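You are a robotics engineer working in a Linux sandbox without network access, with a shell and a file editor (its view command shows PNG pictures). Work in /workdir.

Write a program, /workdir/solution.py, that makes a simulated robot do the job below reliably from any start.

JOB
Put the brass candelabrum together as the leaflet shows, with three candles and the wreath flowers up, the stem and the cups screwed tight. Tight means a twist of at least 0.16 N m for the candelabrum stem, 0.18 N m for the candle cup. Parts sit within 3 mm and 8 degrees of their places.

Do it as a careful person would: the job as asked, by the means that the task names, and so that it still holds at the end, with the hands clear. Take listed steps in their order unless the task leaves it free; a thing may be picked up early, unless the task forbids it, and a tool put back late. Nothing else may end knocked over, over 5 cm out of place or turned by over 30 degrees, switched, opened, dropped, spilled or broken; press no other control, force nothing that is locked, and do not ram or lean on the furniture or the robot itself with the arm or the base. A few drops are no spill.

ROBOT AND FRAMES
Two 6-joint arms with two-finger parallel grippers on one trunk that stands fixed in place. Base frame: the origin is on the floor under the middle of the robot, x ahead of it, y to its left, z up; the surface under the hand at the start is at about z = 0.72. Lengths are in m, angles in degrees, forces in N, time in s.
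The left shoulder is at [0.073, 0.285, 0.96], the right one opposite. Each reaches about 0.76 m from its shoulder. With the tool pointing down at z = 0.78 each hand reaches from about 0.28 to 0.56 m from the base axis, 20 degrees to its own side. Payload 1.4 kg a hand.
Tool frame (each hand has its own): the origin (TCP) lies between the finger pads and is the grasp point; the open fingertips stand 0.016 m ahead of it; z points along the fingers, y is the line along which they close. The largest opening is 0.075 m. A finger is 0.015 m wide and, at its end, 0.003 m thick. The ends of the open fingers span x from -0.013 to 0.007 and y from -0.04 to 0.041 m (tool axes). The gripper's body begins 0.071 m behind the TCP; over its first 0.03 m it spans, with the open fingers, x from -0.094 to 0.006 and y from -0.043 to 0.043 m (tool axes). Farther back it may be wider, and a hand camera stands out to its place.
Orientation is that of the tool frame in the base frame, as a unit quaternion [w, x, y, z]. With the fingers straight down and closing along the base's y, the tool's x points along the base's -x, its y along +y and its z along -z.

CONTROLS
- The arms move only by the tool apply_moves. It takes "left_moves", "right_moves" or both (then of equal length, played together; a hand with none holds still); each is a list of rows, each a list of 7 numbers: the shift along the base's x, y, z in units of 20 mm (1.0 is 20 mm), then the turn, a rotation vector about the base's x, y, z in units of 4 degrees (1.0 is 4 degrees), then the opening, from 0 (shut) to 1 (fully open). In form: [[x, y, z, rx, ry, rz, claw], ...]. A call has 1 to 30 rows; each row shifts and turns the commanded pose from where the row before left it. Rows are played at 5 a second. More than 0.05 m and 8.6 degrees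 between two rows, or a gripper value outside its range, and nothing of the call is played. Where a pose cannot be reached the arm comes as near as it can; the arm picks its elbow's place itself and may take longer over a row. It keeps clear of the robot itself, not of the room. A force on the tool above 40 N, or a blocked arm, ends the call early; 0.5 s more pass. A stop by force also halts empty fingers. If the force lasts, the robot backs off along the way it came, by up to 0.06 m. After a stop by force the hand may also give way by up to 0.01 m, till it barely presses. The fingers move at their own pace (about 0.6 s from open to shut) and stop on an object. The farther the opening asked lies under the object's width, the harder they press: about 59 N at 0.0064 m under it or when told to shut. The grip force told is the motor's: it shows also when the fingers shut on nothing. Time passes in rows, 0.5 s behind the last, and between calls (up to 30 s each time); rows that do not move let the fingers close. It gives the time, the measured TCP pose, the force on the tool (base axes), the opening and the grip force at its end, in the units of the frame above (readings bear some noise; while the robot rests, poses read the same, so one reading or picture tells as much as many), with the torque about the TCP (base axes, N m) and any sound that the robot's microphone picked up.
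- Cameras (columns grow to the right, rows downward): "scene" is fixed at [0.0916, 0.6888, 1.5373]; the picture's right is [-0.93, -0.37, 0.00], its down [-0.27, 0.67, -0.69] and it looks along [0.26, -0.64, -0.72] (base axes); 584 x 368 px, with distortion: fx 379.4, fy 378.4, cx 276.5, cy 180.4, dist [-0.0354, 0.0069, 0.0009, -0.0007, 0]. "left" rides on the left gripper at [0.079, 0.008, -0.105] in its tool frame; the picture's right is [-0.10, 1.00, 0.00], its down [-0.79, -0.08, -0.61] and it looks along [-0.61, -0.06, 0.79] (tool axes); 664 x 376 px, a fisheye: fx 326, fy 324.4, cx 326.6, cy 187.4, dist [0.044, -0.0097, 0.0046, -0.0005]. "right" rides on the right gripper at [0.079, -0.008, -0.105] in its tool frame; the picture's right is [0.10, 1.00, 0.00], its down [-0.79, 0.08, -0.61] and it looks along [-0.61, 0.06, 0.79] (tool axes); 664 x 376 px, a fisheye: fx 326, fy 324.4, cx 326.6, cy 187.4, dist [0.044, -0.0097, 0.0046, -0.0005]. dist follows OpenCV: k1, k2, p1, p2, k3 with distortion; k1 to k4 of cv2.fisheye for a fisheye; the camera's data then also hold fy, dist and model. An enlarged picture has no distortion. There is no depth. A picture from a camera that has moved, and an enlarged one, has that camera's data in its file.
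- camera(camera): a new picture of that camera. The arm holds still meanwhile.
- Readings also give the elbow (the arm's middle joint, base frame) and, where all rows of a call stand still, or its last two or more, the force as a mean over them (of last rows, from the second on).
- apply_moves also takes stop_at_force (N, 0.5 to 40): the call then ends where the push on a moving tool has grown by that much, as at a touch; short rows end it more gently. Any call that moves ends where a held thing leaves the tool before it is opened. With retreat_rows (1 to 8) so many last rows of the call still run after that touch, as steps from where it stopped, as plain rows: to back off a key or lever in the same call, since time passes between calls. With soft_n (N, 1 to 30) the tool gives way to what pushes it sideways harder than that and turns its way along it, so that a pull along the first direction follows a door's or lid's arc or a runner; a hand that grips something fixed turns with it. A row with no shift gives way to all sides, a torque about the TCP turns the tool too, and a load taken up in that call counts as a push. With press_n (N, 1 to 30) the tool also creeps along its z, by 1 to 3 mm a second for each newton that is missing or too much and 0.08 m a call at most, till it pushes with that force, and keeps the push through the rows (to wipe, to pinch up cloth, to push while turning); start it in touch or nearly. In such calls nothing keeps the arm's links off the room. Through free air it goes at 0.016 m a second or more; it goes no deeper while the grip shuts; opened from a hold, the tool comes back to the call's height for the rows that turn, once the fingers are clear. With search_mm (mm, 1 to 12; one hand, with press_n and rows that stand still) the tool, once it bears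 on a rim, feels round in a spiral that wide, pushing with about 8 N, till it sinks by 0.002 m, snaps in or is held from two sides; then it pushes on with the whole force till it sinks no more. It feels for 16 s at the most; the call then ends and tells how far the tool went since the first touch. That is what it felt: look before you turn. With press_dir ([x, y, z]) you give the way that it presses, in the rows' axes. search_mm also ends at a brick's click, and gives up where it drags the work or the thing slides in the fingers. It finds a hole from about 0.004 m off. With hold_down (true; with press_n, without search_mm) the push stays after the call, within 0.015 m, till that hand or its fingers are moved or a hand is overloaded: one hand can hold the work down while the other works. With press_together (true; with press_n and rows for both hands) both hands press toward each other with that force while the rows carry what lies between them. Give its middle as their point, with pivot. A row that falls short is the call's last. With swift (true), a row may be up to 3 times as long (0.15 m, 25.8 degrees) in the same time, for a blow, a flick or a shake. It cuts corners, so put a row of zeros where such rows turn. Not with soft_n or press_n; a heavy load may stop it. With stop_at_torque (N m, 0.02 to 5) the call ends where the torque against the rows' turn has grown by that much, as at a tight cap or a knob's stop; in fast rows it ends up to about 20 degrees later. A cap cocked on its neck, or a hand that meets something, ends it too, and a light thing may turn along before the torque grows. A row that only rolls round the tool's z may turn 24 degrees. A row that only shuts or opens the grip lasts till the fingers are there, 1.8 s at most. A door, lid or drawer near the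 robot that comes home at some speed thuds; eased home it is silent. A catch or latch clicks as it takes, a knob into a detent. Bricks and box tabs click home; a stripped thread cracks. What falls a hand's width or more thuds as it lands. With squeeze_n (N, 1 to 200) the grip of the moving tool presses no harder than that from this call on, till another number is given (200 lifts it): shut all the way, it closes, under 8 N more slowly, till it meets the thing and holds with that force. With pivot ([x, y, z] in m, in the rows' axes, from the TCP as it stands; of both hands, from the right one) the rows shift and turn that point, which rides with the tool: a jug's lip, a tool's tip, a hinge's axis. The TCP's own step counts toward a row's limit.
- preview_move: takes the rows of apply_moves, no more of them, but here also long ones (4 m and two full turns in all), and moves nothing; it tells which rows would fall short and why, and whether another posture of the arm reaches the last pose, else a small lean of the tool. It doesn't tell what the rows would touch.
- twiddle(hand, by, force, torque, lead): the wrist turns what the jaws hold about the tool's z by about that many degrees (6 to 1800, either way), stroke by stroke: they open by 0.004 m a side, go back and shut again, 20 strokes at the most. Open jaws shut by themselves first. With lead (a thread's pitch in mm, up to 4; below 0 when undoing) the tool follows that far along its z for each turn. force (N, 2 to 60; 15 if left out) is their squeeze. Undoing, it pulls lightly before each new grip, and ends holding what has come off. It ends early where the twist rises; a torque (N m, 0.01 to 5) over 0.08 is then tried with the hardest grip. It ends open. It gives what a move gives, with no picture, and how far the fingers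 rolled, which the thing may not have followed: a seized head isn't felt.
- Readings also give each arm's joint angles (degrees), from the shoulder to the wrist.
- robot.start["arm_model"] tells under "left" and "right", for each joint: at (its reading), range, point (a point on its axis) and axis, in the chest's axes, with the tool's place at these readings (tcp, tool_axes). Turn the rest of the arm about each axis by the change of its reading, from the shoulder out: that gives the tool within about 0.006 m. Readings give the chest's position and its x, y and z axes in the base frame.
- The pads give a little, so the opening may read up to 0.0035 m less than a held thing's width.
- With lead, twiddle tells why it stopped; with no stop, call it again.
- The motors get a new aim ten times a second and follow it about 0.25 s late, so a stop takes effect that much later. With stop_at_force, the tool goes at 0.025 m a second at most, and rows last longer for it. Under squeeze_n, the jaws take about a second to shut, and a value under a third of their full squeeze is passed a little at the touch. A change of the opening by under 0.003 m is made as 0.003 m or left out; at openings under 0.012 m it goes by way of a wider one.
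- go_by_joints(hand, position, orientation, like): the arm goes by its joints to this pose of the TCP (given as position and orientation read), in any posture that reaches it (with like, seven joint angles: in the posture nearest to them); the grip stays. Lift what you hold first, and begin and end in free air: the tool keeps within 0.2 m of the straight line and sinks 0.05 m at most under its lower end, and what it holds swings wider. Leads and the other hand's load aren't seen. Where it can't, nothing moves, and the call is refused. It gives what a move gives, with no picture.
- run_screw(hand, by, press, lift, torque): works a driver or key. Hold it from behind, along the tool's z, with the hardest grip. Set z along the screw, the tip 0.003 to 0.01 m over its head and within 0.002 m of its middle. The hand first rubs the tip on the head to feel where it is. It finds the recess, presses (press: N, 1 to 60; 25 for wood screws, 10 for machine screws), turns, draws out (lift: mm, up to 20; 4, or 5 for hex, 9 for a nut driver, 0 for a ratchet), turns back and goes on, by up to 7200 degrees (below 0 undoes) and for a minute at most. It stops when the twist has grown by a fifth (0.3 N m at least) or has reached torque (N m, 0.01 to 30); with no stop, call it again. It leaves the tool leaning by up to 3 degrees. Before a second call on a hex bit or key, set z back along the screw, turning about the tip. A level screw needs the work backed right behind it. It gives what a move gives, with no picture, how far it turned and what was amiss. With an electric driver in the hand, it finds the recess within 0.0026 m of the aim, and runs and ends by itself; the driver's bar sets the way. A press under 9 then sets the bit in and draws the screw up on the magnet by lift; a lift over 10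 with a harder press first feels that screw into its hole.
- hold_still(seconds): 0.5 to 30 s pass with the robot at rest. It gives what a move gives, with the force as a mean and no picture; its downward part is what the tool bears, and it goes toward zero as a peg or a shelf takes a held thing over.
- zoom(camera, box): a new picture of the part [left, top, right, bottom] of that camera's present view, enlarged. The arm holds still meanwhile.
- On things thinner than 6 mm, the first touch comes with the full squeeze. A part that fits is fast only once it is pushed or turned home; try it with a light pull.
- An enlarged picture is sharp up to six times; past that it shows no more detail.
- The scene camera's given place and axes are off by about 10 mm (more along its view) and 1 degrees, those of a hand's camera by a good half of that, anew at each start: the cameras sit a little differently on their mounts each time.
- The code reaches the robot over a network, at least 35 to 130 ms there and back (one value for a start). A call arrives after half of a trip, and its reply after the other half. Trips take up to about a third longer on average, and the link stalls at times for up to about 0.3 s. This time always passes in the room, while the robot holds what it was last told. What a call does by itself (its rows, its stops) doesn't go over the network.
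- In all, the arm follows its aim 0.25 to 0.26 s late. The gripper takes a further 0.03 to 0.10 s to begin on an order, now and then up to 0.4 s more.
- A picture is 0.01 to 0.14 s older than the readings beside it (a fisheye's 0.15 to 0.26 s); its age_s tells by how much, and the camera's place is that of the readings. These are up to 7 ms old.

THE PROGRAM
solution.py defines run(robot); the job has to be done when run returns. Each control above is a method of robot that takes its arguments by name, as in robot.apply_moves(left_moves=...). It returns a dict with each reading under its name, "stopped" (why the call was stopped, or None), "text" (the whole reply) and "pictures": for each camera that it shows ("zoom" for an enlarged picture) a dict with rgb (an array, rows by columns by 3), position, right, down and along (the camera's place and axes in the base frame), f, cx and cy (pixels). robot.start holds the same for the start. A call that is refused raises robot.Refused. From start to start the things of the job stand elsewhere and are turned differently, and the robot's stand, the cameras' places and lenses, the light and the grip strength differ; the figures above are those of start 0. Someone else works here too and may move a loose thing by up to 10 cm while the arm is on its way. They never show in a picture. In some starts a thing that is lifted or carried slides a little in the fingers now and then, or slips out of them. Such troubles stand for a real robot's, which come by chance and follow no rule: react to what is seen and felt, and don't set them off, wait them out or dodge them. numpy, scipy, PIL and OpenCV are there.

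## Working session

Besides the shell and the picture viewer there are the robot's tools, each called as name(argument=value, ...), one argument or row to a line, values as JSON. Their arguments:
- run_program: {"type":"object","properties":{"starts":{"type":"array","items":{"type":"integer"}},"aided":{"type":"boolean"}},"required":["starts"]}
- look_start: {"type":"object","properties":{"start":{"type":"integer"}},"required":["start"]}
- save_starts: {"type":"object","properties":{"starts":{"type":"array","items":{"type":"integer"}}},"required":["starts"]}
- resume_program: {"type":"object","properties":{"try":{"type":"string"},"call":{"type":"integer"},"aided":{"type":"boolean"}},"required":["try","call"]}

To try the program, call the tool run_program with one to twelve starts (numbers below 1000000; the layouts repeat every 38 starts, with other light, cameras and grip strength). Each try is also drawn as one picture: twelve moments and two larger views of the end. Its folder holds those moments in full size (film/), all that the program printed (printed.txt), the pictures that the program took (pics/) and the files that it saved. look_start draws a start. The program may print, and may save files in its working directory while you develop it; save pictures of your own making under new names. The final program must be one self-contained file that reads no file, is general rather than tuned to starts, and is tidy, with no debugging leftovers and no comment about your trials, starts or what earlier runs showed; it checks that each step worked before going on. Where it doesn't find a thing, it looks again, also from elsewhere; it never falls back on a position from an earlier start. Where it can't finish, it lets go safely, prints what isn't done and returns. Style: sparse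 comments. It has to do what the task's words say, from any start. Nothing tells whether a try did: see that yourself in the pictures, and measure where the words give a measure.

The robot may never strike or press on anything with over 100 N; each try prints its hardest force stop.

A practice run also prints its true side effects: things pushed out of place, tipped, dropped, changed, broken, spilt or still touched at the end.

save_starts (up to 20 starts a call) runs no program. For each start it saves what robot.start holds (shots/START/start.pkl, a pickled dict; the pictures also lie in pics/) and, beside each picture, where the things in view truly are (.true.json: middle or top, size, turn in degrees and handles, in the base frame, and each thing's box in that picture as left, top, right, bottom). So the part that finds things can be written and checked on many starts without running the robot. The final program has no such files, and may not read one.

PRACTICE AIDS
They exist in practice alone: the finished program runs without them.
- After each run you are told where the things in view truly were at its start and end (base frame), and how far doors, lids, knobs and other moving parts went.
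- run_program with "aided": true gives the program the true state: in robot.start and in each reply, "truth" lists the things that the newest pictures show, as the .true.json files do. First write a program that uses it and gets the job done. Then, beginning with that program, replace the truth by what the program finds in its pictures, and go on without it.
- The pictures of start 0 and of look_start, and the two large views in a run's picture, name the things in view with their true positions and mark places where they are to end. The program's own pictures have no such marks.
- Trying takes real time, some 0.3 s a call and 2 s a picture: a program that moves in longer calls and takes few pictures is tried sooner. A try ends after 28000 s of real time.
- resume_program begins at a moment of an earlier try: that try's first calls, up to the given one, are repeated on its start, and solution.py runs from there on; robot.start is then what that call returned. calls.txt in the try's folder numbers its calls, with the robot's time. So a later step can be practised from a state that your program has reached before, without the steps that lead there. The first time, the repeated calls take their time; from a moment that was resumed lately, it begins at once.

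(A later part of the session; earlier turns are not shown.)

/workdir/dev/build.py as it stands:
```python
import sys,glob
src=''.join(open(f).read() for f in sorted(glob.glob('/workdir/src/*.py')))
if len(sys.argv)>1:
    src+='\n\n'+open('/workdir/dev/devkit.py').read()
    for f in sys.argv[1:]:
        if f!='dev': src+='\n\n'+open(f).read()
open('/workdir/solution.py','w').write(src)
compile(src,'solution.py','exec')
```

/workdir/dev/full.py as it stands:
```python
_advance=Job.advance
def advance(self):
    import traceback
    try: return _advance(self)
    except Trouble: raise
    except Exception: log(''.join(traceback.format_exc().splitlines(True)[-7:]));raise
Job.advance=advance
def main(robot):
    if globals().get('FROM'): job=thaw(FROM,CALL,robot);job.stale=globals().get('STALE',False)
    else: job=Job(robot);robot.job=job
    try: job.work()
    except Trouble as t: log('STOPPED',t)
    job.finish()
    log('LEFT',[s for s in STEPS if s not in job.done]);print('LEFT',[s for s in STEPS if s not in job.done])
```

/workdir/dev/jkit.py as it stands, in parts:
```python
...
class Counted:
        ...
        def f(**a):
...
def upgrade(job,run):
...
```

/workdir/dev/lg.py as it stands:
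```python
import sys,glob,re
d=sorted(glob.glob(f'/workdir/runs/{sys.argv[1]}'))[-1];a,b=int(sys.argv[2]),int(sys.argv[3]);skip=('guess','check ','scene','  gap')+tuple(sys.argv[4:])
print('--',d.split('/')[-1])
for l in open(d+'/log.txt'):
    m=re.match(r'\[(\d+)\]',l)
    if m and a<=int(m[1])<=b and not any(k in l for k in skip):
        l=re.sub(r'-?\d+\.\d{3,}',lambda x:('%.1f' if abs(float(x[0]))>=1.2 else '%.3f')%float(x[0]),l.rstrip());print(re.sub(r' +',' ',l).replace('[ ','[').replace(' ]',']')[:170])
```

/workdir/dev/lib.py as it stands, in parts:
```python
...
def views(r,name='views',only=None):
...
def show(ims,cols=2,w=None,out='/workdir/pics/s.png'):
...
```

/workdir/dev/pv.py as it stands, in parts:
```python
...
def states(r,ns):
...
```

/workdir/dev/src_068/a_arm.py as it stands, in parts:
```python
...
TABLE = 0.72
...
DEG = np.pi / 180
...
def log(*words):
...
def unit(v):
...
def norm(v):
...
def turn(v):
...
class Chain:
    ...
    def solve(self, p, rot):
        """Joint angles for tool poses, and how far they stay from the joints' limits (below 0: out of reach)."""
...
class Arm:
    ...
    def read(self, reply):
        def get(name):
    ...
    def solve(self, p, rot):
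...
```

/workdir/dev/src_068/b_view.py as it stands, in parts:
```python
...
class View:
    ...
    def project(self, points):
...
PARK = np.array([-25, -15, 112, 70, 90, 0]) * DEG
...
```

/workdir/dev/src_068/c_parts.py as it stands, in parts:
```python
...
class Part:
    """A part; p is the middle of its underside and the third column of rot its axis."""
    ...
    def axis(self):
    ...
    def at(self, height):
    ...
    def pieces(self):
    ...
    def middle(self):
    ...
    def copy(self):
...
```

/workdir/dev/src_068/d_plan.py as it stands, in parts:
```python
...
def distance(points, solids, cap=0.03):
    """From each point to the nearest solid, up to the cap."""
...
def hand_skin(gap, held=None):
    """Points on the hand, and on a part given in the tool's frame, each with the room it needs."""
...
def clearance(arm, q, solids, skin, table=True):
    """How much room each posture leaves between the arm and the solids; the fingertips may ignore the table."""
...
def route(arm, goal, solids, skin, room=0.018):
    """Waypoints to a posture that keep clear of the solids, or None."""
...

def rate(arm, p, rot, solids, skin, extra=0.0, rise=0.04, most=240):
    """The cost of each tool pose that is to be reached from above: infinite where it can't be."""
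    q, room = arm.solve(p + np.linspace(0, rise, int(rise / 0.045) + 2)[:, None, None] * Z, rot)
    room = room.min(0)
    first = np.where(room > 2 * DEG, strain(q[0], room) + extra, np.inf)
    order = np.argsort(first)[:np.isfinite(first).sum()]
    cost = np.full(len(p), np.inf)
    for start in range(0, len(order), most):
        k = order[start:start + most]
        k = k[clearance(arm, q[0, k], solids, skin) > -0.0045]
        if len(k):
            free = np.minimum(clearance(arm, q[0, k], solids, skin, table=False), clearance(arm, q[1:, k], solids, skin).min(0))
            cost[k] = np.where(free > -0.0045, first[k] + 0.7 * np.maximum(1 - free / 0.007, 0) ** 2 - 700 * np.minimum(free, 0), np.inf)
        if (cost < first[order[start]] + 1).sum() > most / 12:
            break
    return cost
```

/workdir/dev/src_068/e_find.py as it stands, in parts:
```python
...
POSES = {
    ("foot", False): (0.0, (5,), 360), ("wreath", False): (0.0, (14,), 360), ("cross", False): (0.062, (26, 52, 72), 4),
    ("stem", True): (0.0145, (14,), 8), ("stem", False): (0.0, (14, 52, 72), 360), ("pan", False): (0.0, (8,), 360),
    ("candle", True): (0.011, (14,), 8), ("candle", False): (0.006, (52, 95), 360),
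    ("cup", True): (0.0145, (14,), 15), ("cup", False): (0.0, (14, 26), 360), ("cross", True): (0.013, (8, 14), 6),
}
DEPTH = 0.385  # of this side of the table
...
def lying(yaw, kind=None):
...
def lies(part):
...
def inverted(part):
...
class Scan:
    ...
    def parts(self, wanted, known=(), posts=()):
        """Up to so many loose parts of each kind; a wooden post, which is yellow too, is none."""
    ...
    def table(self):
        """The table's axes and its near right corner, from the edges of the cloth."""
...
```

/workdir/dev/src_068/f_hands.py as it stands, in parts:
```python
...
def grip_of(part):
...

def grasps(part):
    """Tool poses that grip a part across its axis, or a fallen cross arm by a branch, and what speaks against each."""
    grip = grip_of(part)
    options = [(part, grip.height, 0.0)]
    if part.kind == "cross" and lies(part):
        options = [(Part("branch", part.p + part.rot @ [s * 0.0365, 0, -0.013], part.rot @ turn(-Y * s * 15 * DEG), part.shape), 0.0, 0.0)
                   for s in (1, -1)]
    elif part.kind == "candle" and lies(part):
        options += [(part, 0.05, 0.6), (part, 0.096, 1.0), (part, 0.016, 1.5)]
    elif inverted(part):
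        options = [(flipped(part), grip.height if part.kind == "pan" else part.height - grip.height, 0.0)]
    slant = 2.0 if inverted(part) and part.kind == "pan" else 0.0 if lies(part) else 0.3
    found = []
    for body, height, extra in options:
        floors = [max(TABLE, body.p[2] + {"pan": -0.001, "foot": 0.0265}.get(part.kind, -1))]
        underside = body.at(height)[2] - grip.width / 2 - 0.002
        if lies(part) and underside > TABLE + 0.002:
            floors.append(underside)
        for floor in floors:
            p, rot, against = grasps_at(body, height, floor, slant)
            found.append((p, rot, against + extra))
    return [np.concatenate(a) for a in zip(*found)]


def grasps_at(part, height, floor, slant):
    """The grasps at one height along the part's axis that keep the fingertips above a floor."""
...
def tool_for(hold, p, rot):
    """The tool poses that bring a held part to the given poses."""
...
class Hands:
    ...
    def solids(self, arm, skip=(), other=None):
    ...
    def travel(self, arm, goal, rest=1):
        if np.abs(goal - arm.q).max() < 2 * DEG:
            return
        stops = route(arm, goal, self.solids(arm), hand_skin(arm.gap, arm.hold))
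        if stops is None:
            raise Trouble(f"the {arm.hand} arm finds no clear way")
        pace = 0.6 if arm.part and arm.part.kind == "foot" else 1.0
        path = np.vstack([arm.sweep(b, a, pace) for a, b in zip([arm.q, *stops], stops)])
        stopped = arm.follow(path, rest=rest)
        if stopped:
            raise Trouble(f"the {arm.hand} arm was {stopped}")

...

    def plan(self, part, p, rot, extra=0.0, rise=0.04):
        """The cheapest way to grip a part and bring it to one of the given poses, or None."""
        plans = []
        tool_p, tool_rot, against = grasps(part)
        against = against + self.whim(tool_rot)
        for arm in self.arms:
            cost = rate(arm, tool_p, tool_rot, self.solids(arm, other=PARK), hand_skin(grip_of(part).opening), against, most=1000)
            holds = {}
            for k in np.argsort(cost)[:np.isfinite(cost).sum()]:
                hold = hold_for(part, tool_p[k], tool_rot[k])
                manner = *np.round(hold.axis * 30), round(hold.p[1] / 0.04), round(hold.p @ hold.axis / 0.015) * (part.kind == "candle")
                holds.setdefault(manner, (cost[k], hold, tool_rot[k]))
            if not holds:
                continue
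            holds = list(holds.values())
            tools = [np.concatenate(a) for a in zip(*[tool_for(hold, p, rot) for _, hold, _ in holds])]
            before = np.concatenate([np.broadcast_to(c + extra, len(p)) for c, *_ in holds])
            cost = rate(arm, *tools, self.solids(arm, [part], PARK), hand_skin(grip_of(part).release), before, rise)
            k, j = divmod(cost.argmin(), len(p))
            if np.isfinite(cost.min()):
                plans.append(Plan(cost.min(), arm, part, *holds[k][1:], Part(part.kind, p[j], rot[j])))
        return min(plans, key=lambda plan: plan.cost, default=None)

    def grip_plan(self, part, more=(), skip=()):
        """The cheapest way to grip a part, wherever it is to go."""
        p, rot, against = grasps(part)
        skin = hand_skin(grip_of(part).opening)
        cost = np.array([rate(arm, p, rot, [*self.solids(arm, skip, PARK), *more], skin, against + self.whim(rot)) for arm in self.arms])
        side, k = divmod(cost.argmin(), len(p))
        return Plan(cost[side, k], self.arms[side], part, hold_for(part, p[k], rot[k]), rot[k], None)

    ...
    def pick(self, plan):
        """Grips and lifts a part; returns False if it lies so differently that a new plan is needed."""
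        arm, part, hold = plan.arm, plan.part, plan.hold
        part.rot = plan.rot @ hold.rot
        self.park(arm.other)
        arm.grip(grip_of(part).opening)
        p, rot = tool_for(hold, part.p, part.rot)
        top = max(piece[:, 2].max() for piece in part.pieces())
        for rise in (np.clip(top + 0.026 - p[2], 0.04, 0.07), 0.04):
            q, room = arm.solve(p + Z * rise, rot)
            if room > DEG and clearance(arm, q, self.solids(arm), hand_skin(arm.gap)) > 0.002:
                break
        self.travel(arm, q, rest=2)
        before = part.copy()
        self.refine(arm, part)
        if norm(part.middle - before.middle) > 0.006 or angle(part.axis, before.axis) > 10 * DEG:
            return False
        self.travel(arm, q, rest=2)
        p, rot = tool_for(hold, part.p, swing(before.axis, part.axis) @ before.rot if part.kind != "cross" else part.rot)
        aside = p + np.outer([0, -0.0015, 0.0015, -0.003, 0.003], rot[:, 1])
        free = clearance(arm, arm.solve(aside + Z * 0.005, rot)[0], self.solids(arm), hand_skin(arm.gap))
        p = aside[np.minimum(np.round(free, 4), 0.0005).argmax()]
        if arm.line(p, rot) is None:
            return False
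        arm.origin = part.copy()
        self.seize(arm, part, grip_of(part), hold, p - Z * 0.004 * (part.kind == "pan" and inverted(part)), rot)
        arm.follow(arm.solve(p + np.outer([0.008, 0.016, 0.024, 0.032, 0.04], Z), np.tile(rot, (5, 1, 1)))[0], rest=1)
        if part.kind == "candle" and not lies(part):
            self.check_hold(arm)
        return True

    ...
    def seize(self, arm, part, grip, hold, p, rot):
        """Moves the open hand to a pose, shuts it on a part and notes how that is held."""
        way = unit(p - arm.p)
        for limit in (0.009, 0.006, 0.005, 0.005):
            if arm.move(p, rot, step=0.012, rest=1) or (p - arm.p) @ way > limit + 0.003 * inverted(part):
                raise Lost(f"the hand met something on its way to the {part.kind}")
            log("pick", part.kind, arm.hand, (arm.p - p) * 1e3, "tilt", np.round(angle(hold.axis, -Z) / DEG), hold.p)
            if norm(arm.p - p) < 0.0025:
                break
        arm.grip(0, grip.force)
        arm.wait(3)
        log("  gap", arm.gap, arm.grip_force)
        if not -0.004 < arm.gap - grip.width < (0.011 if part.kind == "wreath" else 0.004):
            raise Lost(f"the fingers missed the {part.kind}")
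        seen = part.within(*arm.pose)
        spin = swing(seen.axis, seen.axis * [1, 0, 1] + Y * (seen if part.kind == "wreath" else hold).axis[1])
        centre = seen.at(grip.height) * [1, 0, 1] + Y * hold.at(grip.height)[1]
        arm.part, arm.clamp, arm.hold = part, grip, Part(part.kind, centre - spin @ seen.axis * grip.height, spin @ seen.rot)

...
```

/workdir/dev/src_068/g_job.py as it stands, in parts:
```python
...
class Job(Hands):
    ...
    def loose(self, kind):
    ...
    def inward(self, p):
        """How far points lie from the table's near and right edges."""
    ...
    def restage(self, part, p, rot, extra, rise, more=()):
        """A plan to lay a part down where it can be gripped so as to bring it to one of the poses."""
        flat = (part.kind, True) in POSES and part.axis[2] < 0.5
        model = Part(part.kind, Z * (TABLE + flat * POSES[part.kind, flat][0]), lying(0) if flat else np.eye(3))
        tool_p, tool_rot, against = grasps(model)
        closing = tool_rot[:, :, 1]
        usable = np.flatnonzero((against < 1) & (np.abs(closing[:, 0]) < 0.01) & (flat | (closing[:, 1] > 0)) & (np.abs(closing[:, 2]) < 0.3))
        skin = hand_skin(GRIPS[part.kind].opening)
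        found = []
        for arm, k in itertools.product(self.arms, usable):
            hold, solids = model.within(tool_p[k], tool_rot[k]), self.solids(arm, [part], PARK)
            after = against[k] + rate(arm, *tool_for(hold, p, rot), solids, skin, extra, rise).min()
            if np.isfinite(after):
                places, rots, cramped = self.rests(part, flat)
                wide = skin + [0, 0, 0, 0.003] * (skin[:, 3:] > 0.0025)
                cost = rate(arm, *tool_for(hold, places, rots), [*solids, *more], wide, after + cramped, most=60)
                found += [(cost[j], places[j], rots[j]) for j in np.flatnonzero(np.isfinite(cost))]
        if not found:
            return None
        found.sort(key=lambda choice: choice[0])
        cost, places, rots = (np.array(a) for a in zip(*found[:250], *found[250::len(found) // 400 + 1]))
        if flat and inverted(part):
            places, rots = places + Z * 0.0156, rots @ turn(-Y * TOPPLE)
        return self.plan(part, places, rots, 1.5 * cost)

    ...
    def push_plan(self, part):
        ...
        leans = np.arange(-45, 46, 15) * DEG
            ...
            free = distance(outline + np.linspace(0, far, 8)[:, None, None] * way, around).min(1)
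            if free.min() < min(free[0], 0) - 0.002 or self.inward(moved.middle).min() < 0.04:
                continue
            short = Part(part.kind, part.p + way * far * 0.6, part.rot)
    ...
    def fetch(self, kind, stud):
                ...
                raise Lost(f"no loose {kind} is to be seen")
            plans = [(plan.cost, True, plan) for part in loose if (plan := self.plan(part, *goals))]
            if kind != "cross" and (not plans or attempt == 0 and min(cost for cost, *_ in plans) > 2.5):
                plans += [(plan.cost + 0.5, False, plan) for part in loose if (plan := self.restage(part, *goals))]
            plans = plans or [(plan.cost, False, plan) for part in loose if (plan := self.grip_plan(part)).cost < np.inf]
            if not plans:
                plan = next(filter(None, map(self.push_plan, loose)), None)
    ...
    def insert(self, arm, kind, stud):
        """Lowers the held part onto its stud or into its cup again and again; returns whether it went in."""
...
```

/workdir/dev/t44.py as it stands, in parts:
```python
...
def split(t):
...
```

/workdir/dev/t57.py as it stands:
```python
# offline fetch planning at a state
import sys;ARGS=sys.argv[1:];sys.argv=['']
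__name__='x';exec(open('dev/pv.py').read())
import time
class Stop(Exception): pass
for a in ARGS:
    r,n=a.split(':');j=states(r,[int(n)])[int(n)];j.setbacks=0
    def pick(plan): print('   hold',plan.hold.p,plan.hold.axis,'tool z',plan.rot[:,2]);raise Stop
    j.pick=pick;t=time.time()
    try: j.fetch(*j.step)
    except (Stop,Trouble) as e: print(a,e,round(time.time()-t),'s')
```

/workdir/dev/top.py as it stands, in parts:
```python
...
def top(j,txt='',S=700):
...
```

```bash
cd /workdir && cat > dev/t62.py <<'E'
import sys;sys.argv=['']
exec(open('dev/top.py').read())
import time
r='068_start35';j=states(r,[682])[682];j.setbacks=0
part=j.loose('cup')[0];print(part.middle,part.axis,j.foot.p)
goals=j.goals(*j.step);plan=j.plan(part,*goals)
arm,hold=plan.arm,plan.hold
part.rot=plan.rot@hold.rot
p,rot=tool_for(hold,part.p,part.rot)
arm.gap=grip_of(part).opening
print(arm.hand,rot[:,2],rot[:,0],np.round(arm.q/DEG),np.round(arm.other.q/DEG),PARK/DEG)
S=j.solids(arm);skin=hand_skin(arm.gap)
for rise in(0,.02,.04,.07,.1,.15):
    q,room=arm.solve(p+Z*rise,rot);c=[clearance(arm,q,[s],skin) for s in S];k=np.argsort(c)[:3]
    print(rise,np.round(q/DEG),round(room/DEG),[(i,round(c[i]*1e3),np.round(S[i].centre,2).tolist()) for i in k],len(S))
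for room in(.018,.009,.0045):
  t=time.time();q=arm.solve(p+Z*.04,rot)[0];print(route(arm,q,S,skin,room) is not None,time.time()-t)
show([top(j,r)],1,900)
E
timeout 500 python3 dev/t62.py
```

```text
[ 0.4374 -0.2087  0.7344] [-0.3513  0.9363  0.0001] [ 0.3141 -0.0384  0.7208]
left [ 0.3503 -0.555  -0.7544] [-0.1646  0.7565 -0.633 ] [-25. -15. 112.  70.  90.  -0.] [-25. -15. 112.  70.  90.   0.] [-25. -15. 112.  70.  90.   0.]
0 [ 54.  69.  59.  11.  87. -18.] 30 [(np.int64(6), -2, [0.5, -0.26, 0.73]), (np.int64(0), -1, [0.62, 0.27, 0.85]), (np.int64(2), -1, [0.28, 0.62, 0.78])] 117
0.02 [ 54.  67.  59.  13.  87. -18.] 30 [(np.int64(6), 1, [0.5, -0.26, 0.73]), (np.int64(93), 4, [0.44, -0.2, 0.73]), (np.int64(94), 9, [0.49, -0.19, 0.78])] 117
0.04 [ 54.  65.  58.  16.  87. -18.] 29 [(np.int64(60), 6, [0.32, -0.04, 0.84]), (np.int64(61), 9, [0.32, -0.04, 0.83]), (np.int64(55), 10, [0.31, -0.04, 0.77])] 117
0.07 [ 54.  62.  56.  21.  87. -18.] 28 [(np.int64(60), 1, [0.32, -0.04, 0.84]), (np.int64(89), 7, [0.32, -0.04, 0.86]), (np.int64(61), 11, [0.32, -0.04, 0.83])] 117
0.1 [ 54.  60.  53.  26.  87. -18.] 25 [(np.int64(60), 2, [0.32, -0.04, 0.84]), (np.int64(89), 9, [0.32, -0.04, 0.86]), (np.int64(88), 14, [0.32, -0.04, 0.85])] 117
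0.15 [ 54.  58.  45.  36.  87. -18.] 16 [(np.int64(0), 24, [0.62, 0.27, 0.85]), (np.int64(1), 24, [0.39, 0.4, 0.76]), (np.int64(2), 24, [0.28, 0.62, 0.78])] 117
False 1.683262586593628
False 1.212900161743164
False 0.6130905151367188
```

View /workdir/pics/s.png

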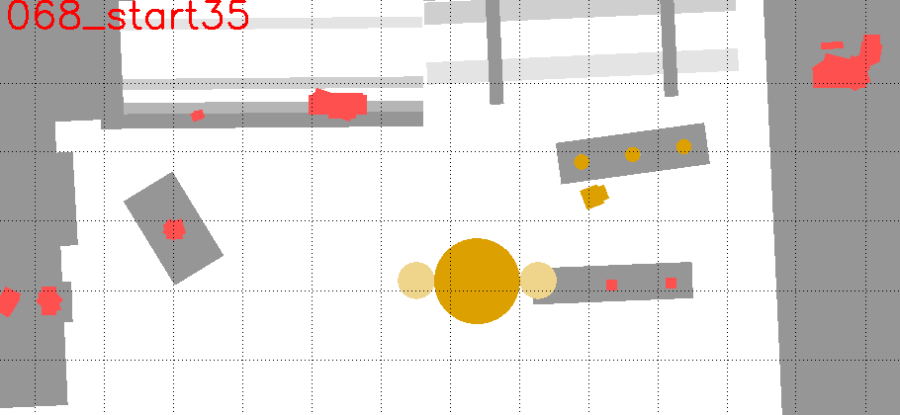

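```bash
cd /workdir && python3 dev/lg.py 068_start32 600 1000 | cut -c1-260 | head -40; ls runs/068_start32 runs/068_start32/film; grep -n "def surroundings" -A28 src/e_find.py
```

```text
-- 068_start32
[602] poses [0.97] [(array([-1. , -0.02, 0.]), np.float64(0.734))]
[602] refine cup 1 0.97 [1.150 1.178 -0.316] [-1. -0.02 0.]
[603] pick cup right [0.193 -0.305 0.486] tilt 85.0 [-0.023 0. 0.004]
[607] !! setback ('cup', -1) the cup slipped out
[669] candelabrum 0.79 [-0.117 -2.3 0.743]
[669] push cup right [0.632 -0.091 0.734] [0.660 -0.081 0.734] [0.71 0.18 -0.68]
[734] candelabrum 0.74 [-0.132 -0.135 0.575]
[734] push cup right [0.644 -0.092 0.734] [0.672 -0.082 0.734] [0.66 0.24 -0.71]
[801] candelabrum 0.76 [-0.124 0.142 0.054]
[801] push cup right [0.652 -0.088 0.734] [0.680 -0.077 0.734] [0.66 0.24 -0.71]
[867] candelabrum 0.78 [0.003 0.052 0.386]
[867] push cup right [0.661 -0.088 0.734] [0.689 -0.099 0.734] [0.66 0.3 -0.68]
[930] candelabrum 0.74 [0.428 -0.218 -0.055]
[930] !! setback ('cup', -1) no loose cup is to be seen
[988] candelabrum 0.75 [-0.565 0.610 -0.009]
[988] !! setback ('cup', -1) neither hand can bring a cup to its place
runs/068_start32:
calls.txt
film
film.png
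hidden.pkl
log.txt
pics
printed.txt
solution.py
states.pkl
truth.pkl
views00.pkl
views01.pkl
views02.pkl
views03.pkl
views04.pkl
views05.pkl
wall.pkl

runs/068_start32/film:
00_0s.png
01_54s.png
02_133s.png
03_212s.png
04_351s.png
05_553s.png
06_760s.png
07_998s.png
08_1243s.png
09_1534s.png
10_1912s.png
11_2339s.png
229:def surroundings(table):
230-    """Solids for the neighbours' easels across the table, and for what stands on both sides."""
231-    solids = [box((0.523, 0.235, 0.1325), (0.014, 0.225, 0.165), turn(-Y * 30 * DEG))]
232-    solids += [box((0.507, y, 0.083), (0.074, 0.01, 0.12), turn(Y * 16.5 * DEG)) for y in (0.109, 0.361)]
233-    solids += [box((0.78, 0.5, 0.13), (0.2, 1, 0.14)), box((0.61, 1.4, 0.13), (0.2, 0.5, 0.14)),
234-               box((0.25, 1.3, 0.06), (0.25, 0.3, 0.07)), box((0.3, -0.33, 0.02), (0.4, 0.3, 0.035)),
235-               box((0.5, -0.41, 0.1), (0.25, 0.3, 0.11))]
236-    return [box(table.p + table.rot @ solid.centre, solid.half, table.rot @ solid.rot) for solid in solids]
237-
238-
239-def recalibrate(arms, views, parts, effect, covariance):
240-    """Improves the calibration by the outlines of parts that rest at known heights."""
241-    covariance = 9 * covariance
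242-    doubt = effect @ covariance @ effect.T + leeway([4e-4] * len(views))
243-    fit(parts, views, [at_rest(part, 0.01) for part in parts], rounds=7, loose=doubt)
244-    moved = np.concatenate([np.r_[v.fitted[0] - v.p, turn_of(v.fitted[1] @ v.rot.T)] for v in views])
245-    correct(arms, views, covariance @ effect.T @ np.linalg.solve(doubt, moved))
```

```bash
cd /workdir && cat > /tmp/a.py <<'E'
import sys;sys.argv=['']
exec(open('dev/top.py').read())
r='068_start32';j=states(r,[669])[669]
V=[v for v in views(r) if 607<v.call<=669]
c=j.loose('cup')[0];print(c.middle,c.axis,j.table.p)
V.sort(key=lambda v:norm(v.project(c.middle)-v.size/2)/300+norm(v.p-c.middle)*3)
show([top(j,r)]+[v.rgb for v in V[:3]],2,664)
E
timeout 500 python3 /tmp/a.py; python3 dev/lg.py 068_start32 560 610 | cut -c1-200
```

```text
[ 0.6321 -0.0909  0.7344] [-0.9989 -0.0459 -0.0001] [ 0.1582 -0.5026  0.72  ]
-- 068_start32
[560] screw cup 1 right 122 -68 0
[568] stroke False 190 0.028 [-0.06 0.12 0.13] [6.5 1.3 -1.] [1.9 -2.1 0.7]
[573] stroke False 380 0.029 [-0.1 0.11 0.09] [5.7 2.1 0.6] [1.5 -2.4 1.]
[578] stroke False 569 0.029 [0.05 0.01 0.11] [1.2 -1.3 -0.2] [1.2 -2.1 1.]
[583] stroke False 759 0.028 [-0.16 0.37 0.11] [6.6 2.7 0.5] [1.4 -3.5 1.]
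[588] stroke False 949 0.029 [0.04 -0.01 0.1] [0.4 -0.3 0.4] [1. -2.6 0.4]
[593] stroke True 1084 0.029 [-0.21 0. -0.07] [-2.8 -0.1 0.3] [2.7 -1.9 -0.2]
[597] tighten True 4.6 0.028 [-0.1 0.11 0.01] [-0.2 -0.1 0.] [0.4 -0.9 0.2]
[599] == done ('cup', 1)
[599] restage cup -1 [np.float64(2.61), np.float64(1.99)] right (array([0.284, 0.136, 0.735]), array([-0.345, -0.939, 0.]))
[602] poses [0.97] [(array([-1. , -0.02, 0.]), np.float64(0.734))]
[602] refine cup 1 0.97 [1.150 1.178 -0.316] [-1. -0.02 0.]
[603] pick cup right [0.193 -0.305 0.486] tilt 85.0 [-0.023 0. 0.004]
[607] !! setback ('cup', -1) the cup slipped out
```

View /workdir/pics/s.png

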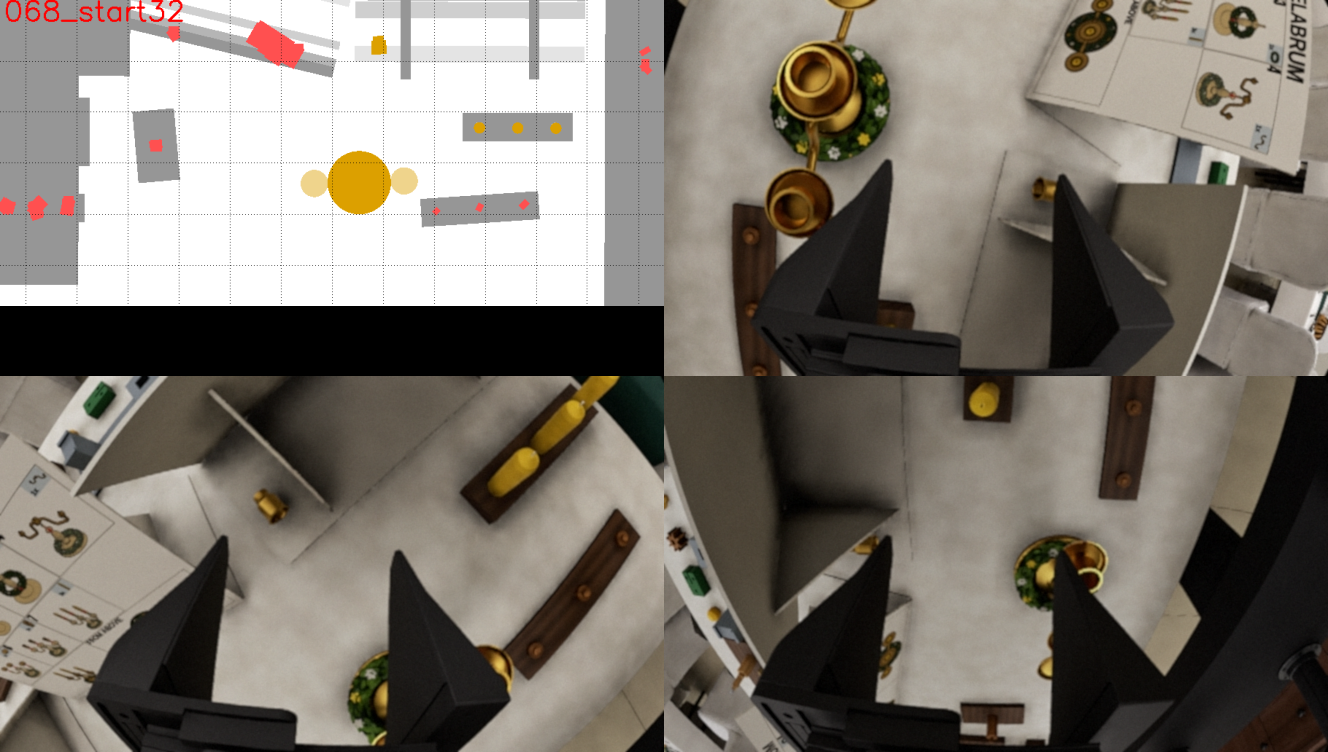

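```bash
cd /workdir && cat > /tmp/a.py <<'E'
import sys;sys.argv=['']
exec(open('dev/top.py').read())
r='068_start32';j=states(r,[669])[669]
c=j.loose('cup')[0]
for h in(.023,.031):
 for yaw in(-24,-12,0,12,24):
  b=Part('cup',c.p,turn(Z*yaw*DEG)@c.rot);b.p=b.p+c.at(h)-b.at(h)
  p,rot,ag=grasps_at(b,h,TABLE,0)
  print(h,yaw,[[round(rate(a,p,rot,j.solids(a,other=PARK),hand_skin(op),ag,rise).min(),1) for rise in(.04,.02,0)] for a in j.arms for op in(.043,.05)])
E
timeout 500 python3 /tmp/a.py | sed 's/np.float64//g'
cat > dev/t63.py <<'E'
# plan cost against outcome, slips per carry
import glob,re,collections,sys
rows=[];n=collections.Counter();sl=collections.Counter()
for d in sorted(glob.glob('runs/0*')):
    k=int(d[5:8])
    if k not in(60,61,64,67,68) and k<69: continue
    try:L=open(d+'/log.txt').read().splitlines()
    except: continue
    ev=[]
    for l in L:
        m=re.match(r'\[(\d+)\] (plan|restage) (\w+) (-?\d) \[(.*?)\] (left|right)',l)
        if m:
            cs=[float(x) for x in re.findall(r'\((-?[\d.]+)\)',m[5])]
            if min(cs)>2.0 or m[2]=='restage': ev.append(f'{m[2][0].upper()}:{m[3]}:{cs if m[2]=="restage" else min(cs)}')
        if 'setback' in l: ev.append('!'+l.split(')',1)[-1][5:32])
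    print(d[5:],*ev)
E
python3 dev/t63.py | cut -c1-420
```

```text
0.023 -24 [[(inf), (inf), (3.5)], [(inf), (inf), (3.5)], [(inf), (2.7), (2.8)], [(inf), (2.7), (3.4)]]
0.023 -12 [[(inf), (4.0), (3.3)], [(inf), (4.0), (3.8)], [(inf), (4.7), (2.8)], [(inf), (4.7), (3.3)]]
0.023 0 [[(inf), (inf), (inf)], [(inf), (inf), (inf)], [(inf), (2.6), (2.7)], [(inf), (4.4), (4.4)]]
0.023 12 [[(5.3), (5.3), (5.3)], [(7.2), (7.2), (7.2)], [(4.6), (4.6), (4.6)], [(6.5), (6.5), (6.5)]]
0.023 24 [[(inf), (inf), (inf)], [(inf), (inf), (inf)], [(inf), (inf), (inf)], [(inf), (inf), (inf)]]
0.031 -24 [[(inf), (inf), (2.8)], [(inf), (inf), (3.3)], [(3.6), (2.7), (2.8)], [(4.3), (2.7), (3.4)]]
0.031 -12 [[(6.5), (2.7), (2.8)], [(inf), (2.7), (3.4)], [(6.5), (2.7), (2.8)], [(inf), (2.7), (3.3)]]
0.031 0 [[(6.4), (6.4), (6.4)], [(6.2), (6.2), (6.2)], [(4.7), (2.6), (2.7)], [(4.7), (2.6), (3.3)]]
0.031 12 [[(4.5), (4.5), (4.5)], [(4.5), (4.5), (5.6)], [(4.3), (2.1), (4.2)], [(4.3), (2.9), (5.4)]]
0.031 24 [[(inf), (inf), (inf)], [(inf), (inf), (inf)], [(inf), (inf), (inf)], [(inf), (inf), (inf)]]
060_start0 P:cross:2.34 R:pan:[0.55, 0.88] !pan is not where it was !candle is not to be seen at
060_start1 R:stem:[1.9] R:pan:[0.32] !hand met something on its w !hand met something on its w !hand met something on its w R:cup:[2.13, 2.38] R:cup:[4.93, 2.28] !candle is not to be seen at
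060_start28 P:cross:2.37
060_start5 R:stem:[2.0] !stem is not where it was R:cup:[3.0, 2.59, 2.05] R:cup:[2.55] !cup is not where it was
060_start6 P:stem:2.03 P:cross:5.52 R:pan:[0.48, 0.51] R:pan:[0.51] !cup slipped out !candle slipped out
060_start7 P:cross:4.7 !her hand can bring a pan to P:pan:3.34 R:cup:[3.84, 3.46, 2.93, 3.98] P:cup:3.61 !candle is not to be seen at !candle is not to be seen at
061_start12 R:stem:[2.06] R:cup:[2.44]
061_start13 !foot slipped out
061_start14 !pan slipped out P:stem:2.13 R:cup:[2.52]
061_start15 R:stem:[2.07]
061_start16 !pan slipped out R:pan:[1.26] !pan slipped out R:pan:[1.94] R:cup:[2.11]
061_start9 P:cup:2.04 R:cup:[4.8, 2.37] !cup is not where it was
064_start51 R:stem:[1.82] P:wreath:2.13 !cross slipped out
064_start55 !hand met something on its w !wreath slipped out !cross slipped out !pan slipped out !cup slipped out P:cup:2.9 !her hand can bring a cup to !her hand can bring a cup to !her hand can bring a cup to !her hand can bring a cup to !her hand can bring a cup to
064_start56 !cross slipped out R:cup:[2.77, 2.1] R:cup:[4.49, 2.62]
064_start57 !cross slipped out !pan slipped out R:cup:[2.09]
064_start58 !cross slipped out P:cross:4.07 R:cup:[6.85, 2.09, 2.13] R:cup:[2.14]
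064_start59 !hand met something on its w R:stem:[2.32] !candelabrum is not where it P:cross:18.83 !cross slipped out P:cross:23.35 R:cup:[1.88] !cup is not where it was !oose cup is to be seen !oose cup is to be seen !oose cup is to be seen !oose cup is to be seen
067_start22
067_start23 R:cup:[3.63, 2.0, 1.97, 1.93] R:cup:[1.95, 2.08]
067_start24 !foot slipped out R:cup:[2.85, 2.23, 2.06]
067_start25 !cup is not where it was P:cup:2.18
067_start26 !cup is not where it was P:wreath:2.33 P:cup:2.37 !her hand can bring a cup to !her hand can bring a cup to !her hand can bring a cup to !her hand can bring a cup to !her hand can bring a cup to
067_start27
068_start29 !cup slipped out !pan slipped out R:cup:[8.7, 4.21, 1.99, 2.06] R:cup:[2.11]
068_start30
068_start31 !wreath is not where it was !wreath slipped out P:wreath:3.55 P:wreath:6.05 P:wreath:6.39 R:cup:[2.67]
068_start32 !cup slipped out R:stem:[2.31] !pan slipped out R:cup:[2.61, 1.99] !cup slipped out !oose cup is to be seen !her hand can bring a cup to !her hand can bring a cup to !her hand can bring a cup to
068_start33 !stem is not where it was P:cup:2.42
068_start35 !cup slipped out !cup is not where it was P:cup:3.6 P:cup:3.86 !left arm finds no clear way P:cup:4.16 !left arm finds no clear way R:cup:[7.2, 7.09] !left arm finds no clear way P:cup:7.21 !left arm finds no clear way R:cup:[9.42, 9.22] !left arm finds no clear way
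```

```bash
cd /workdir && cat > /tmp/e.py <<'E'
import sys;sys.path.insert(0,'dev');from ed import *
sub('d_plan','''def rate(arm, p, rot, solids, skin, extra=0.0, rise=0.04, most=240):
    """The cost of each tool pose that is to be reached from above: infinite where it can't be."""
    q, room = arm.solve(p + np.linspace(0, rise, int(rise / 0.045) + 2)[:, None, None] * Z, rot)
''','''def rate(arm, p, rot, solids, skin, extra=0.0, rise=0.04, most=240, way=Z):
    """The cost of each tool pose that is to be reached from above: infinite where it can't be."""
    q, room = arm.solve(p + np.linspace(0, rise, int(rise / 0.045) + 2)[:, None, None] * way, rot)
''')
open('src/d_plan.py','a').write('''

def rate_grips(arm, p, rot, solids, skin, extra, most=240):
    """The cost of each grip; in a tight place the hand may also come in along its fingers."""
    cost = rate(arm, p, rot, solids, skin, extra, most=most)
    return cost if cost.min() < 3 else np.minimum(cost, rate(arm, p, rot, solids, skin, extra + 0.4, 0.05, most, -rot[:, :, 2]))
''')
sub('f_hands','cost = rate(arm, tool_p, tool_rot, self.solids(arm, other=PARK), hand_skin(grip_of(part).opening), against, most=1000)',
 'cost = rate_grips(arm, tool_p, tool_rot, self.solids(arm, other=PARK), hand_skin(grip_of(part).opening), against, 1000)')
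sub('f_hands','''        return min(plans, key=lambda plan: plan.cost, default=None)

    def grip_plan''','''        return next((plan for plan in sorted(plans, key=lambda plan: plan.cost) if self.approach(plan) is not None), None)

    def approach(self, plan):
        """The shift from a plan's grip to where the hand sets out for it; None if no clear way leads there."""
        arm, part = plan.arm, plan.part
        p, top = part.p - plan.rot @ plan.hold.p, max(piece[:, 2].max() for piece in part.pieces())
        solids, skin = self.solids(arm, other=PARK), hand_skin(grip_of(part).opening)
        shifts = np.array([Z * np.clip(top + 0.026 - p[2], 0.04, 0.07), Z * 0.04, -0.05 * plan.rot[:, 2]])
        q, room = arm.solve(p + shifts, plan.rot)
        free = np.minimum(clearance(arm, q, solids, skin), 0.002)
        for k in np.argsort(-free, kind="stable"):
            if room[k] > DEG and free[k] > -0.005 and route(arm, q[k], solids, skin) is not None:
                return shifts[k]
        return None

    def grip_plan''')
sub('f_hands','cost = np.array([rate(arm, p, rot, [*self.solids','cost = np.array([rate_grips(arm, p, rot, [*self.solids')
sub('f_hands','''        top = max(piece[:, 2].max() for piece in part.pieces())
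        for rise in (np.clip(top + 0.026 - p[2], 0.04, 0.07), 0.04):
            q, room = arm.solve(p + Z * rise, rot)
            if room > DEG and clearance(arm, q, self.solids(arm), hand_skin(arm.gap)) > 0.002:
                break
        self.travel(arm, q, rest=2)
''','''        shift = self.approach(plan)
        if shift is None:
            return False
        q = arm.solve(p + shift, rot)[0]
        self.travel(arm, q, rest=2)
''')
sub('f_hands','np.outer([0.008, 0.016, 0.024, 0.032, 0.04], Z), np.tile','np.outer([0.008, 0.016, 0.024, 0.032, 0.04], unit(shift)), np.tile')
sub('f_hands','pace = 0.6 if arm.part and arm.part.kind == "foot" else 1.0','pace = 0.6 if arm.part else 1.0')
sub('g_job','''            if free.min() < min(free[0], 0) - 0.002 or self.inward(moved.middle).min() < 0.04:
''','''            before, inward = self.inward(np.array([part.middle, moved.middle]))
            if free.min() < min(free[0], 0) - 0.002 or inward.min() < 0.04 or inward[0] > max(DEPTH - 0.06, before[0]):
''')
sub('g_job','for cost, *_ in plans) > 2.5):\n                plans += [(plan.cost + 0.5,','for cost, *_ in plans) > 3):\n                plans += [(plan.cost + 1,')
sub('g_job','''if (plan := self.grip_plan(part)).cost < np.inf]
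''','''
                              if (plan := self.grip_plan(part)).cost < np.inf and self.approach(plan) is not None]
''')
sub('g_job','for part in loose \n','for part in loose\n')
E
python3 /tmp/e.py; grep -n "DEPTH" src/*.py | head -3; timeout 550 python3 dev/t57.py 068_start32:669 068_start35:627 068_start35:682 068_start32:599 | sed 's/np.float64//g'
```

```text
src/e_find.py:17:DEPTH = 0.385  # of this side of the table
src/g_job.py:292:        xs, ys = np.arange(radius + 0.015, DEPTH - radius, 0.01), np.arange(radius + 0.04, 0.85, 0.01)
src/g_job.py:304:        cost += np.maximum(8 - p[..., 0] / 0.04, 0) ** 2 + np.maximum(3 - (DEPTH - self.inward(p)[..., 0]) / 0.04, 0) ** 2
push cup left [ 0.6321 -0.0909  0.7344] [ 0.6171 -0.1169  0.7344] [ 0.66 -0.31 -0.68]Traceback (most recent call last):
  File "/workdir/dev/t57.py", line 10, in <module>
    try: j.fetch(*j.step)
         ~~~~~~~^^^^^^^^^
  File "/workdir/src/g_job.py", line 456, in fetch
    self.push(plan)
    ~~~~~~~~~^^^^^^
  File "/workdir/src/f_hands.py", line 238, in push
    arm.grip(0, 20)
    ~~~~~~~~^^^^^^^
  File "/workdir/src/a_arm.py", line 325, in grip
    return self.send([[0] * 6 + [self.opening / OPENING]] * 2, **options)
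           ~~~~~~~~~^^^^^^^^^^^^^^^^^^^^^^^^^^^^^^^^^^^^^^^^^^^^^^^^^^^^^
  File "/workdir/src/a_arm.py", line 237, in send
    reply = self.robot.apply_moves(**{f"{self.hand}_moves": rows}, **options)
            ^^^^^^^^^^^^^^^^^^^^^^
AttributeError: 'NoneType' object has no attribute 'apply_moves'
```

```bash
cd /workdir && sed -i 's/    j.pick=pick;/    j.pick=j.push=pick;/' dev/t57.py && cat > /tmp/a.py <<'E'
import sys;sys.argv=['']
exec(open('dev/top.py').read())
r='068_start32';j=states(r,[669])[669];j.setbacks=0
c=j.loose('cup')[0];a=j.arms[1]
p,rot,ag=grasps(c);S=j.solids(a,other=PARK);skin=hand_skin(.043)
cost=rate(a,p,rot,S,skin,ag,0)
for k in np.flatnonzero(np.isfinite(cost)):
  print(cost[k],rot[k,:,2],rot[k,:,0])
  for way in(Z,-rot[k,:,2],unit(-rot[k,:,2]*[1,1,.4])):
   o=[]
   for d in(0,.02,.035,.05):
    q,room=a.solve(p[k]+way*d,rot[k]);cc=[clearance(a,q,[s],skin,False) for s in S];o.append((round(room/DEG),int(np.argmin(cc)),round(min(cc)*1e3)))
   print('   ',o)
E
timeout 500 python3 /tmp/a.py | sed 's/np.float64//g'
```

```text
2.731165780689272 [ 0.7704 -0.0763 -0.6329] [-0.6359 -0.1624 -0.7545]
    [(46, 0, -1), (48, 7, 0), (48, 7, -8), (48, 7, -15)]
    [(46, 0, -1), (50, 83, 0), (53, 83, -5), (54, 83, 4)]
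    [(46, 0, -1), (50, 83, -3), (52, 83, -16), (54, 83, -12)]
```

```bash
cd /workdir && cat > dev/t64.py <<'E'
# share of stray cups that can be gripped, by grasp family
import sys;ARGS_=sys.argv[1:];sys.argv=['']
exec(open('dev/top.py').read())
log=lambda *a:None
def fam(c,hs,yaws):
    out=[]
    for h in hs:
      for yaw in yaws:
        b=Part('cup',c.p,turn(Z*yaw*DEG)@c.rot);b.p=b.p+c.at(h)-b.at(h);out.append(grasps_at(b,h,TABLE,0))
    return [np.concatenate(a) for a in zip(*out)]
for a in ARGS_:
    r,n=a.split(':');j=states(r,[int(n)])[int(n)];rng=np.random.default_rng(0);upgrade(j,r);j.setbacks=0
    for arm in j.arms: arm.motor=PARK.copy();arm.part=arm.hold=None
    j.parts=[p for p in j.parts if p not in j.loose('cup')];solids=j.solids(j.arms[0]);R=[]
    for k in range(260):
        c=Part('cup',np.zeros(3),lying(rng.uniform(0,7)));at=j.table.p+j.table.rot@rng.uniform([.015,.015,0],[.5,.9,0]);c.p=np.r_[at[:2]-c.middle[:2],TABLE+POSES['cup',True][0]]
        if distance(np.vstack([np.linspace(*np.split(q,2),5).reshape(-1,3) for q in c.pieces()]),solids).min()<0: continue
        j.parts.append(c);row=[]
        def best(f,rt):
            return min(rt(arm,f[0],f[1],j.solids(arm,other=PARK),hand_skin(.043),f[2]).min() for arm in j.arms)
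        row=[best(fam(c,[.023],[0]),rate)]
        for f,rt in((([.023],[0]),rate_grips),(([.023,.031],[0]),rate_grips),(([.023,.031],[-14,0,14]),rate_grips),(([.015,.023,.031],[-26,-14,0,14,26]),rate_grips)):
            row.append(row[-1] if row[-1]<3 else best(fam(c,*f),rt))
        j.parts.pop();R.append(row)
    R=np.array(R);print(a,len(R),'ungrippable',np.isinf(R).sum(0),'>4',(R>4).sum(0),flush=True)
E
(timeout 560 python3 dev/t64.py 068_start32:669 068_start35:682 > /tmp/o1 &) ; timeout 560 python3 dev/t64.py 067_start26:600 064_start55:700; sleep 5; cat /tmp/o1
```

```text
067_start26:600 171 ungrippable [27 25 25 19 13] >4 [34 33 31 21 14]
064_start55:700 169 ungrippable [13 12 11  8  4] >4 [18 14 13 10  7]
068_start32:669 169 ungrippable [24 18 16  5  0] >4 [32 26 24 13  3]
```

```bash
cd /workdir && cat > /tmp/e.py <<'E'
import sys;sys.path.insert(0,'dev');from ed import *
sub('f_hands','''def grasps(part):
    """Tool poses that grip a part across its axis, or a fallen cross arm by a branch, and what speaks against each."""
''','''def grasps(part, rough=False):
    """Tool poses that grip a part across its axis, or a fallen cross arm by a branch, and what speaks against each.

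    Rough ones may be askew, and only serve to lay the part elsewhere.
    """
''')
sub('f_hands','''    elif inverted(part):
        options = [(flipped''','''    elif part.kind == "cup" and lies(part) and rough:
        for height, yaw in itertools.product((0.015, 0.023, 0.031), np.array([-26, -14, 0, 14, 26]) * DEG):
            rot = turn(Z * yaw) @ part.rot
            options.append((Part("cup", part.at(height) - height * rot[:, 2], rot), height, 0.8 + 2 * abs(yaw)))
    elif inverted(part):
        options = [(flipped''')
sub('f_hands','def plan(self, part, p, rot, extra=0.0, rise=0.04):','def plan(self, part, p, rot, extra=0.0, rise=0.04, rough=False):')
sub('f_hands','tool_p, tool_rot, against = grasps(part)\n        against = against + self.whim','tool_p, tool_rot, against = grasps(part, rough)\n        against = against + self.whim')
sub('f_hands','(0.011 if part.kind == "wreath" else 0.004):','{"wreath": 0.011, "cup": 0.004 + 0.025 * abs(hold.axis[1])}.get(part.kind, 0.004):')
sub('g_job','return self.plan(part, places, rots, 1.5 * cost)','return self.plan(part, places, rots, 1.5 * cost, rough=True)')
E
python3 /tmp/e.py; timeout 550 python3 dev/t57.py 068_start32:669 068_start35:627 068_start35:682 068_start32:599 | sed 's/np.float64//g'
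```

```text
restage cup -1 [(7.32)] left (array([0.5221, 0.0282, 0.7345]), array([-0.8306,  0.5568,  0.    ]))
   hold [-0.0197  0.0134  0.0278] [ 0.6361 -0.4317 -0.6396] tool z [ 0.659  -0.4063 -0.6329]
068_start32:669  10 s
plan cup -1 [(3.86), (4.72)] left (array([0.3141, 0.0502, 0.8193]), array([0., 0., 1.]))
   hold [-0.0176 -0.      0.0226] [ 0.766   0.     -0.6428] tool z [ 0.3524 -0.5537 -0.7544]
068_start35:627  11 s
plan cup -1 [(4.16), (5.01)] left (array([0.3151, 0.0494, 0.8214]), array([0., 0., 1.]))
   hold [-0.0176 -0.      0.0227] [ 0.766   0.     -0.6428] tool z [ 0.3503 -0.555  -0.7544]
068_start35:682  11 s
plan cup -1 [(2.61)] right (array([0.3589, 0.0376, 0.8183]), array([0., 0., 1.]))
   hold [-0.0163 -0.      0.0286] [ 0.7071 -0.     -0.7071] tool z [ 0.7024  0.2552 -0.6644]
068_start32:599  0 s
```

```bash
cd /workdir && python3 dev/build.py dev/jkit.py dev/full.py && (timeout 500 python3 dev/dry.py q 34 36 > /tmp/o1 2>&1 &) ; cd /workdir; timeout 500 python3 dev/dry.py q 37 2 | tail -5; sleep 10; tail -5 /tmp/o1; rm -rf dev/src_069; cp -r src dev/src_069; python3 dev/build.py dev/jkit.py dev/full.py; df -h /workdir | tail -1
```

```text
37 done 13 32 s {'rows': 5534, 'calls': 437} moved [0.41 0.03] restage ['cup'] room ['pan', 'pan', 'cup'] watch 15 [] 
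2 done 13 29 s {'rows': 5529, 'calls': 412}  [ 0.33 -0.06] restage ['cup'] room ['pan', 'cup'] watch 15 [] 
34 done 13 30 s {'rows': 5279, 'calls': 399}  [0.33 0.08] restage ['cup'] room ['cup'] watch 15 [] 
36 done 13 27 s {'rows': 5330, 'calls': 412} moved [0.35 0.09] restage ['cup'] room ['cup'] watch 15 [] 
/dev/vda        252G   11G   71G  13% /
```

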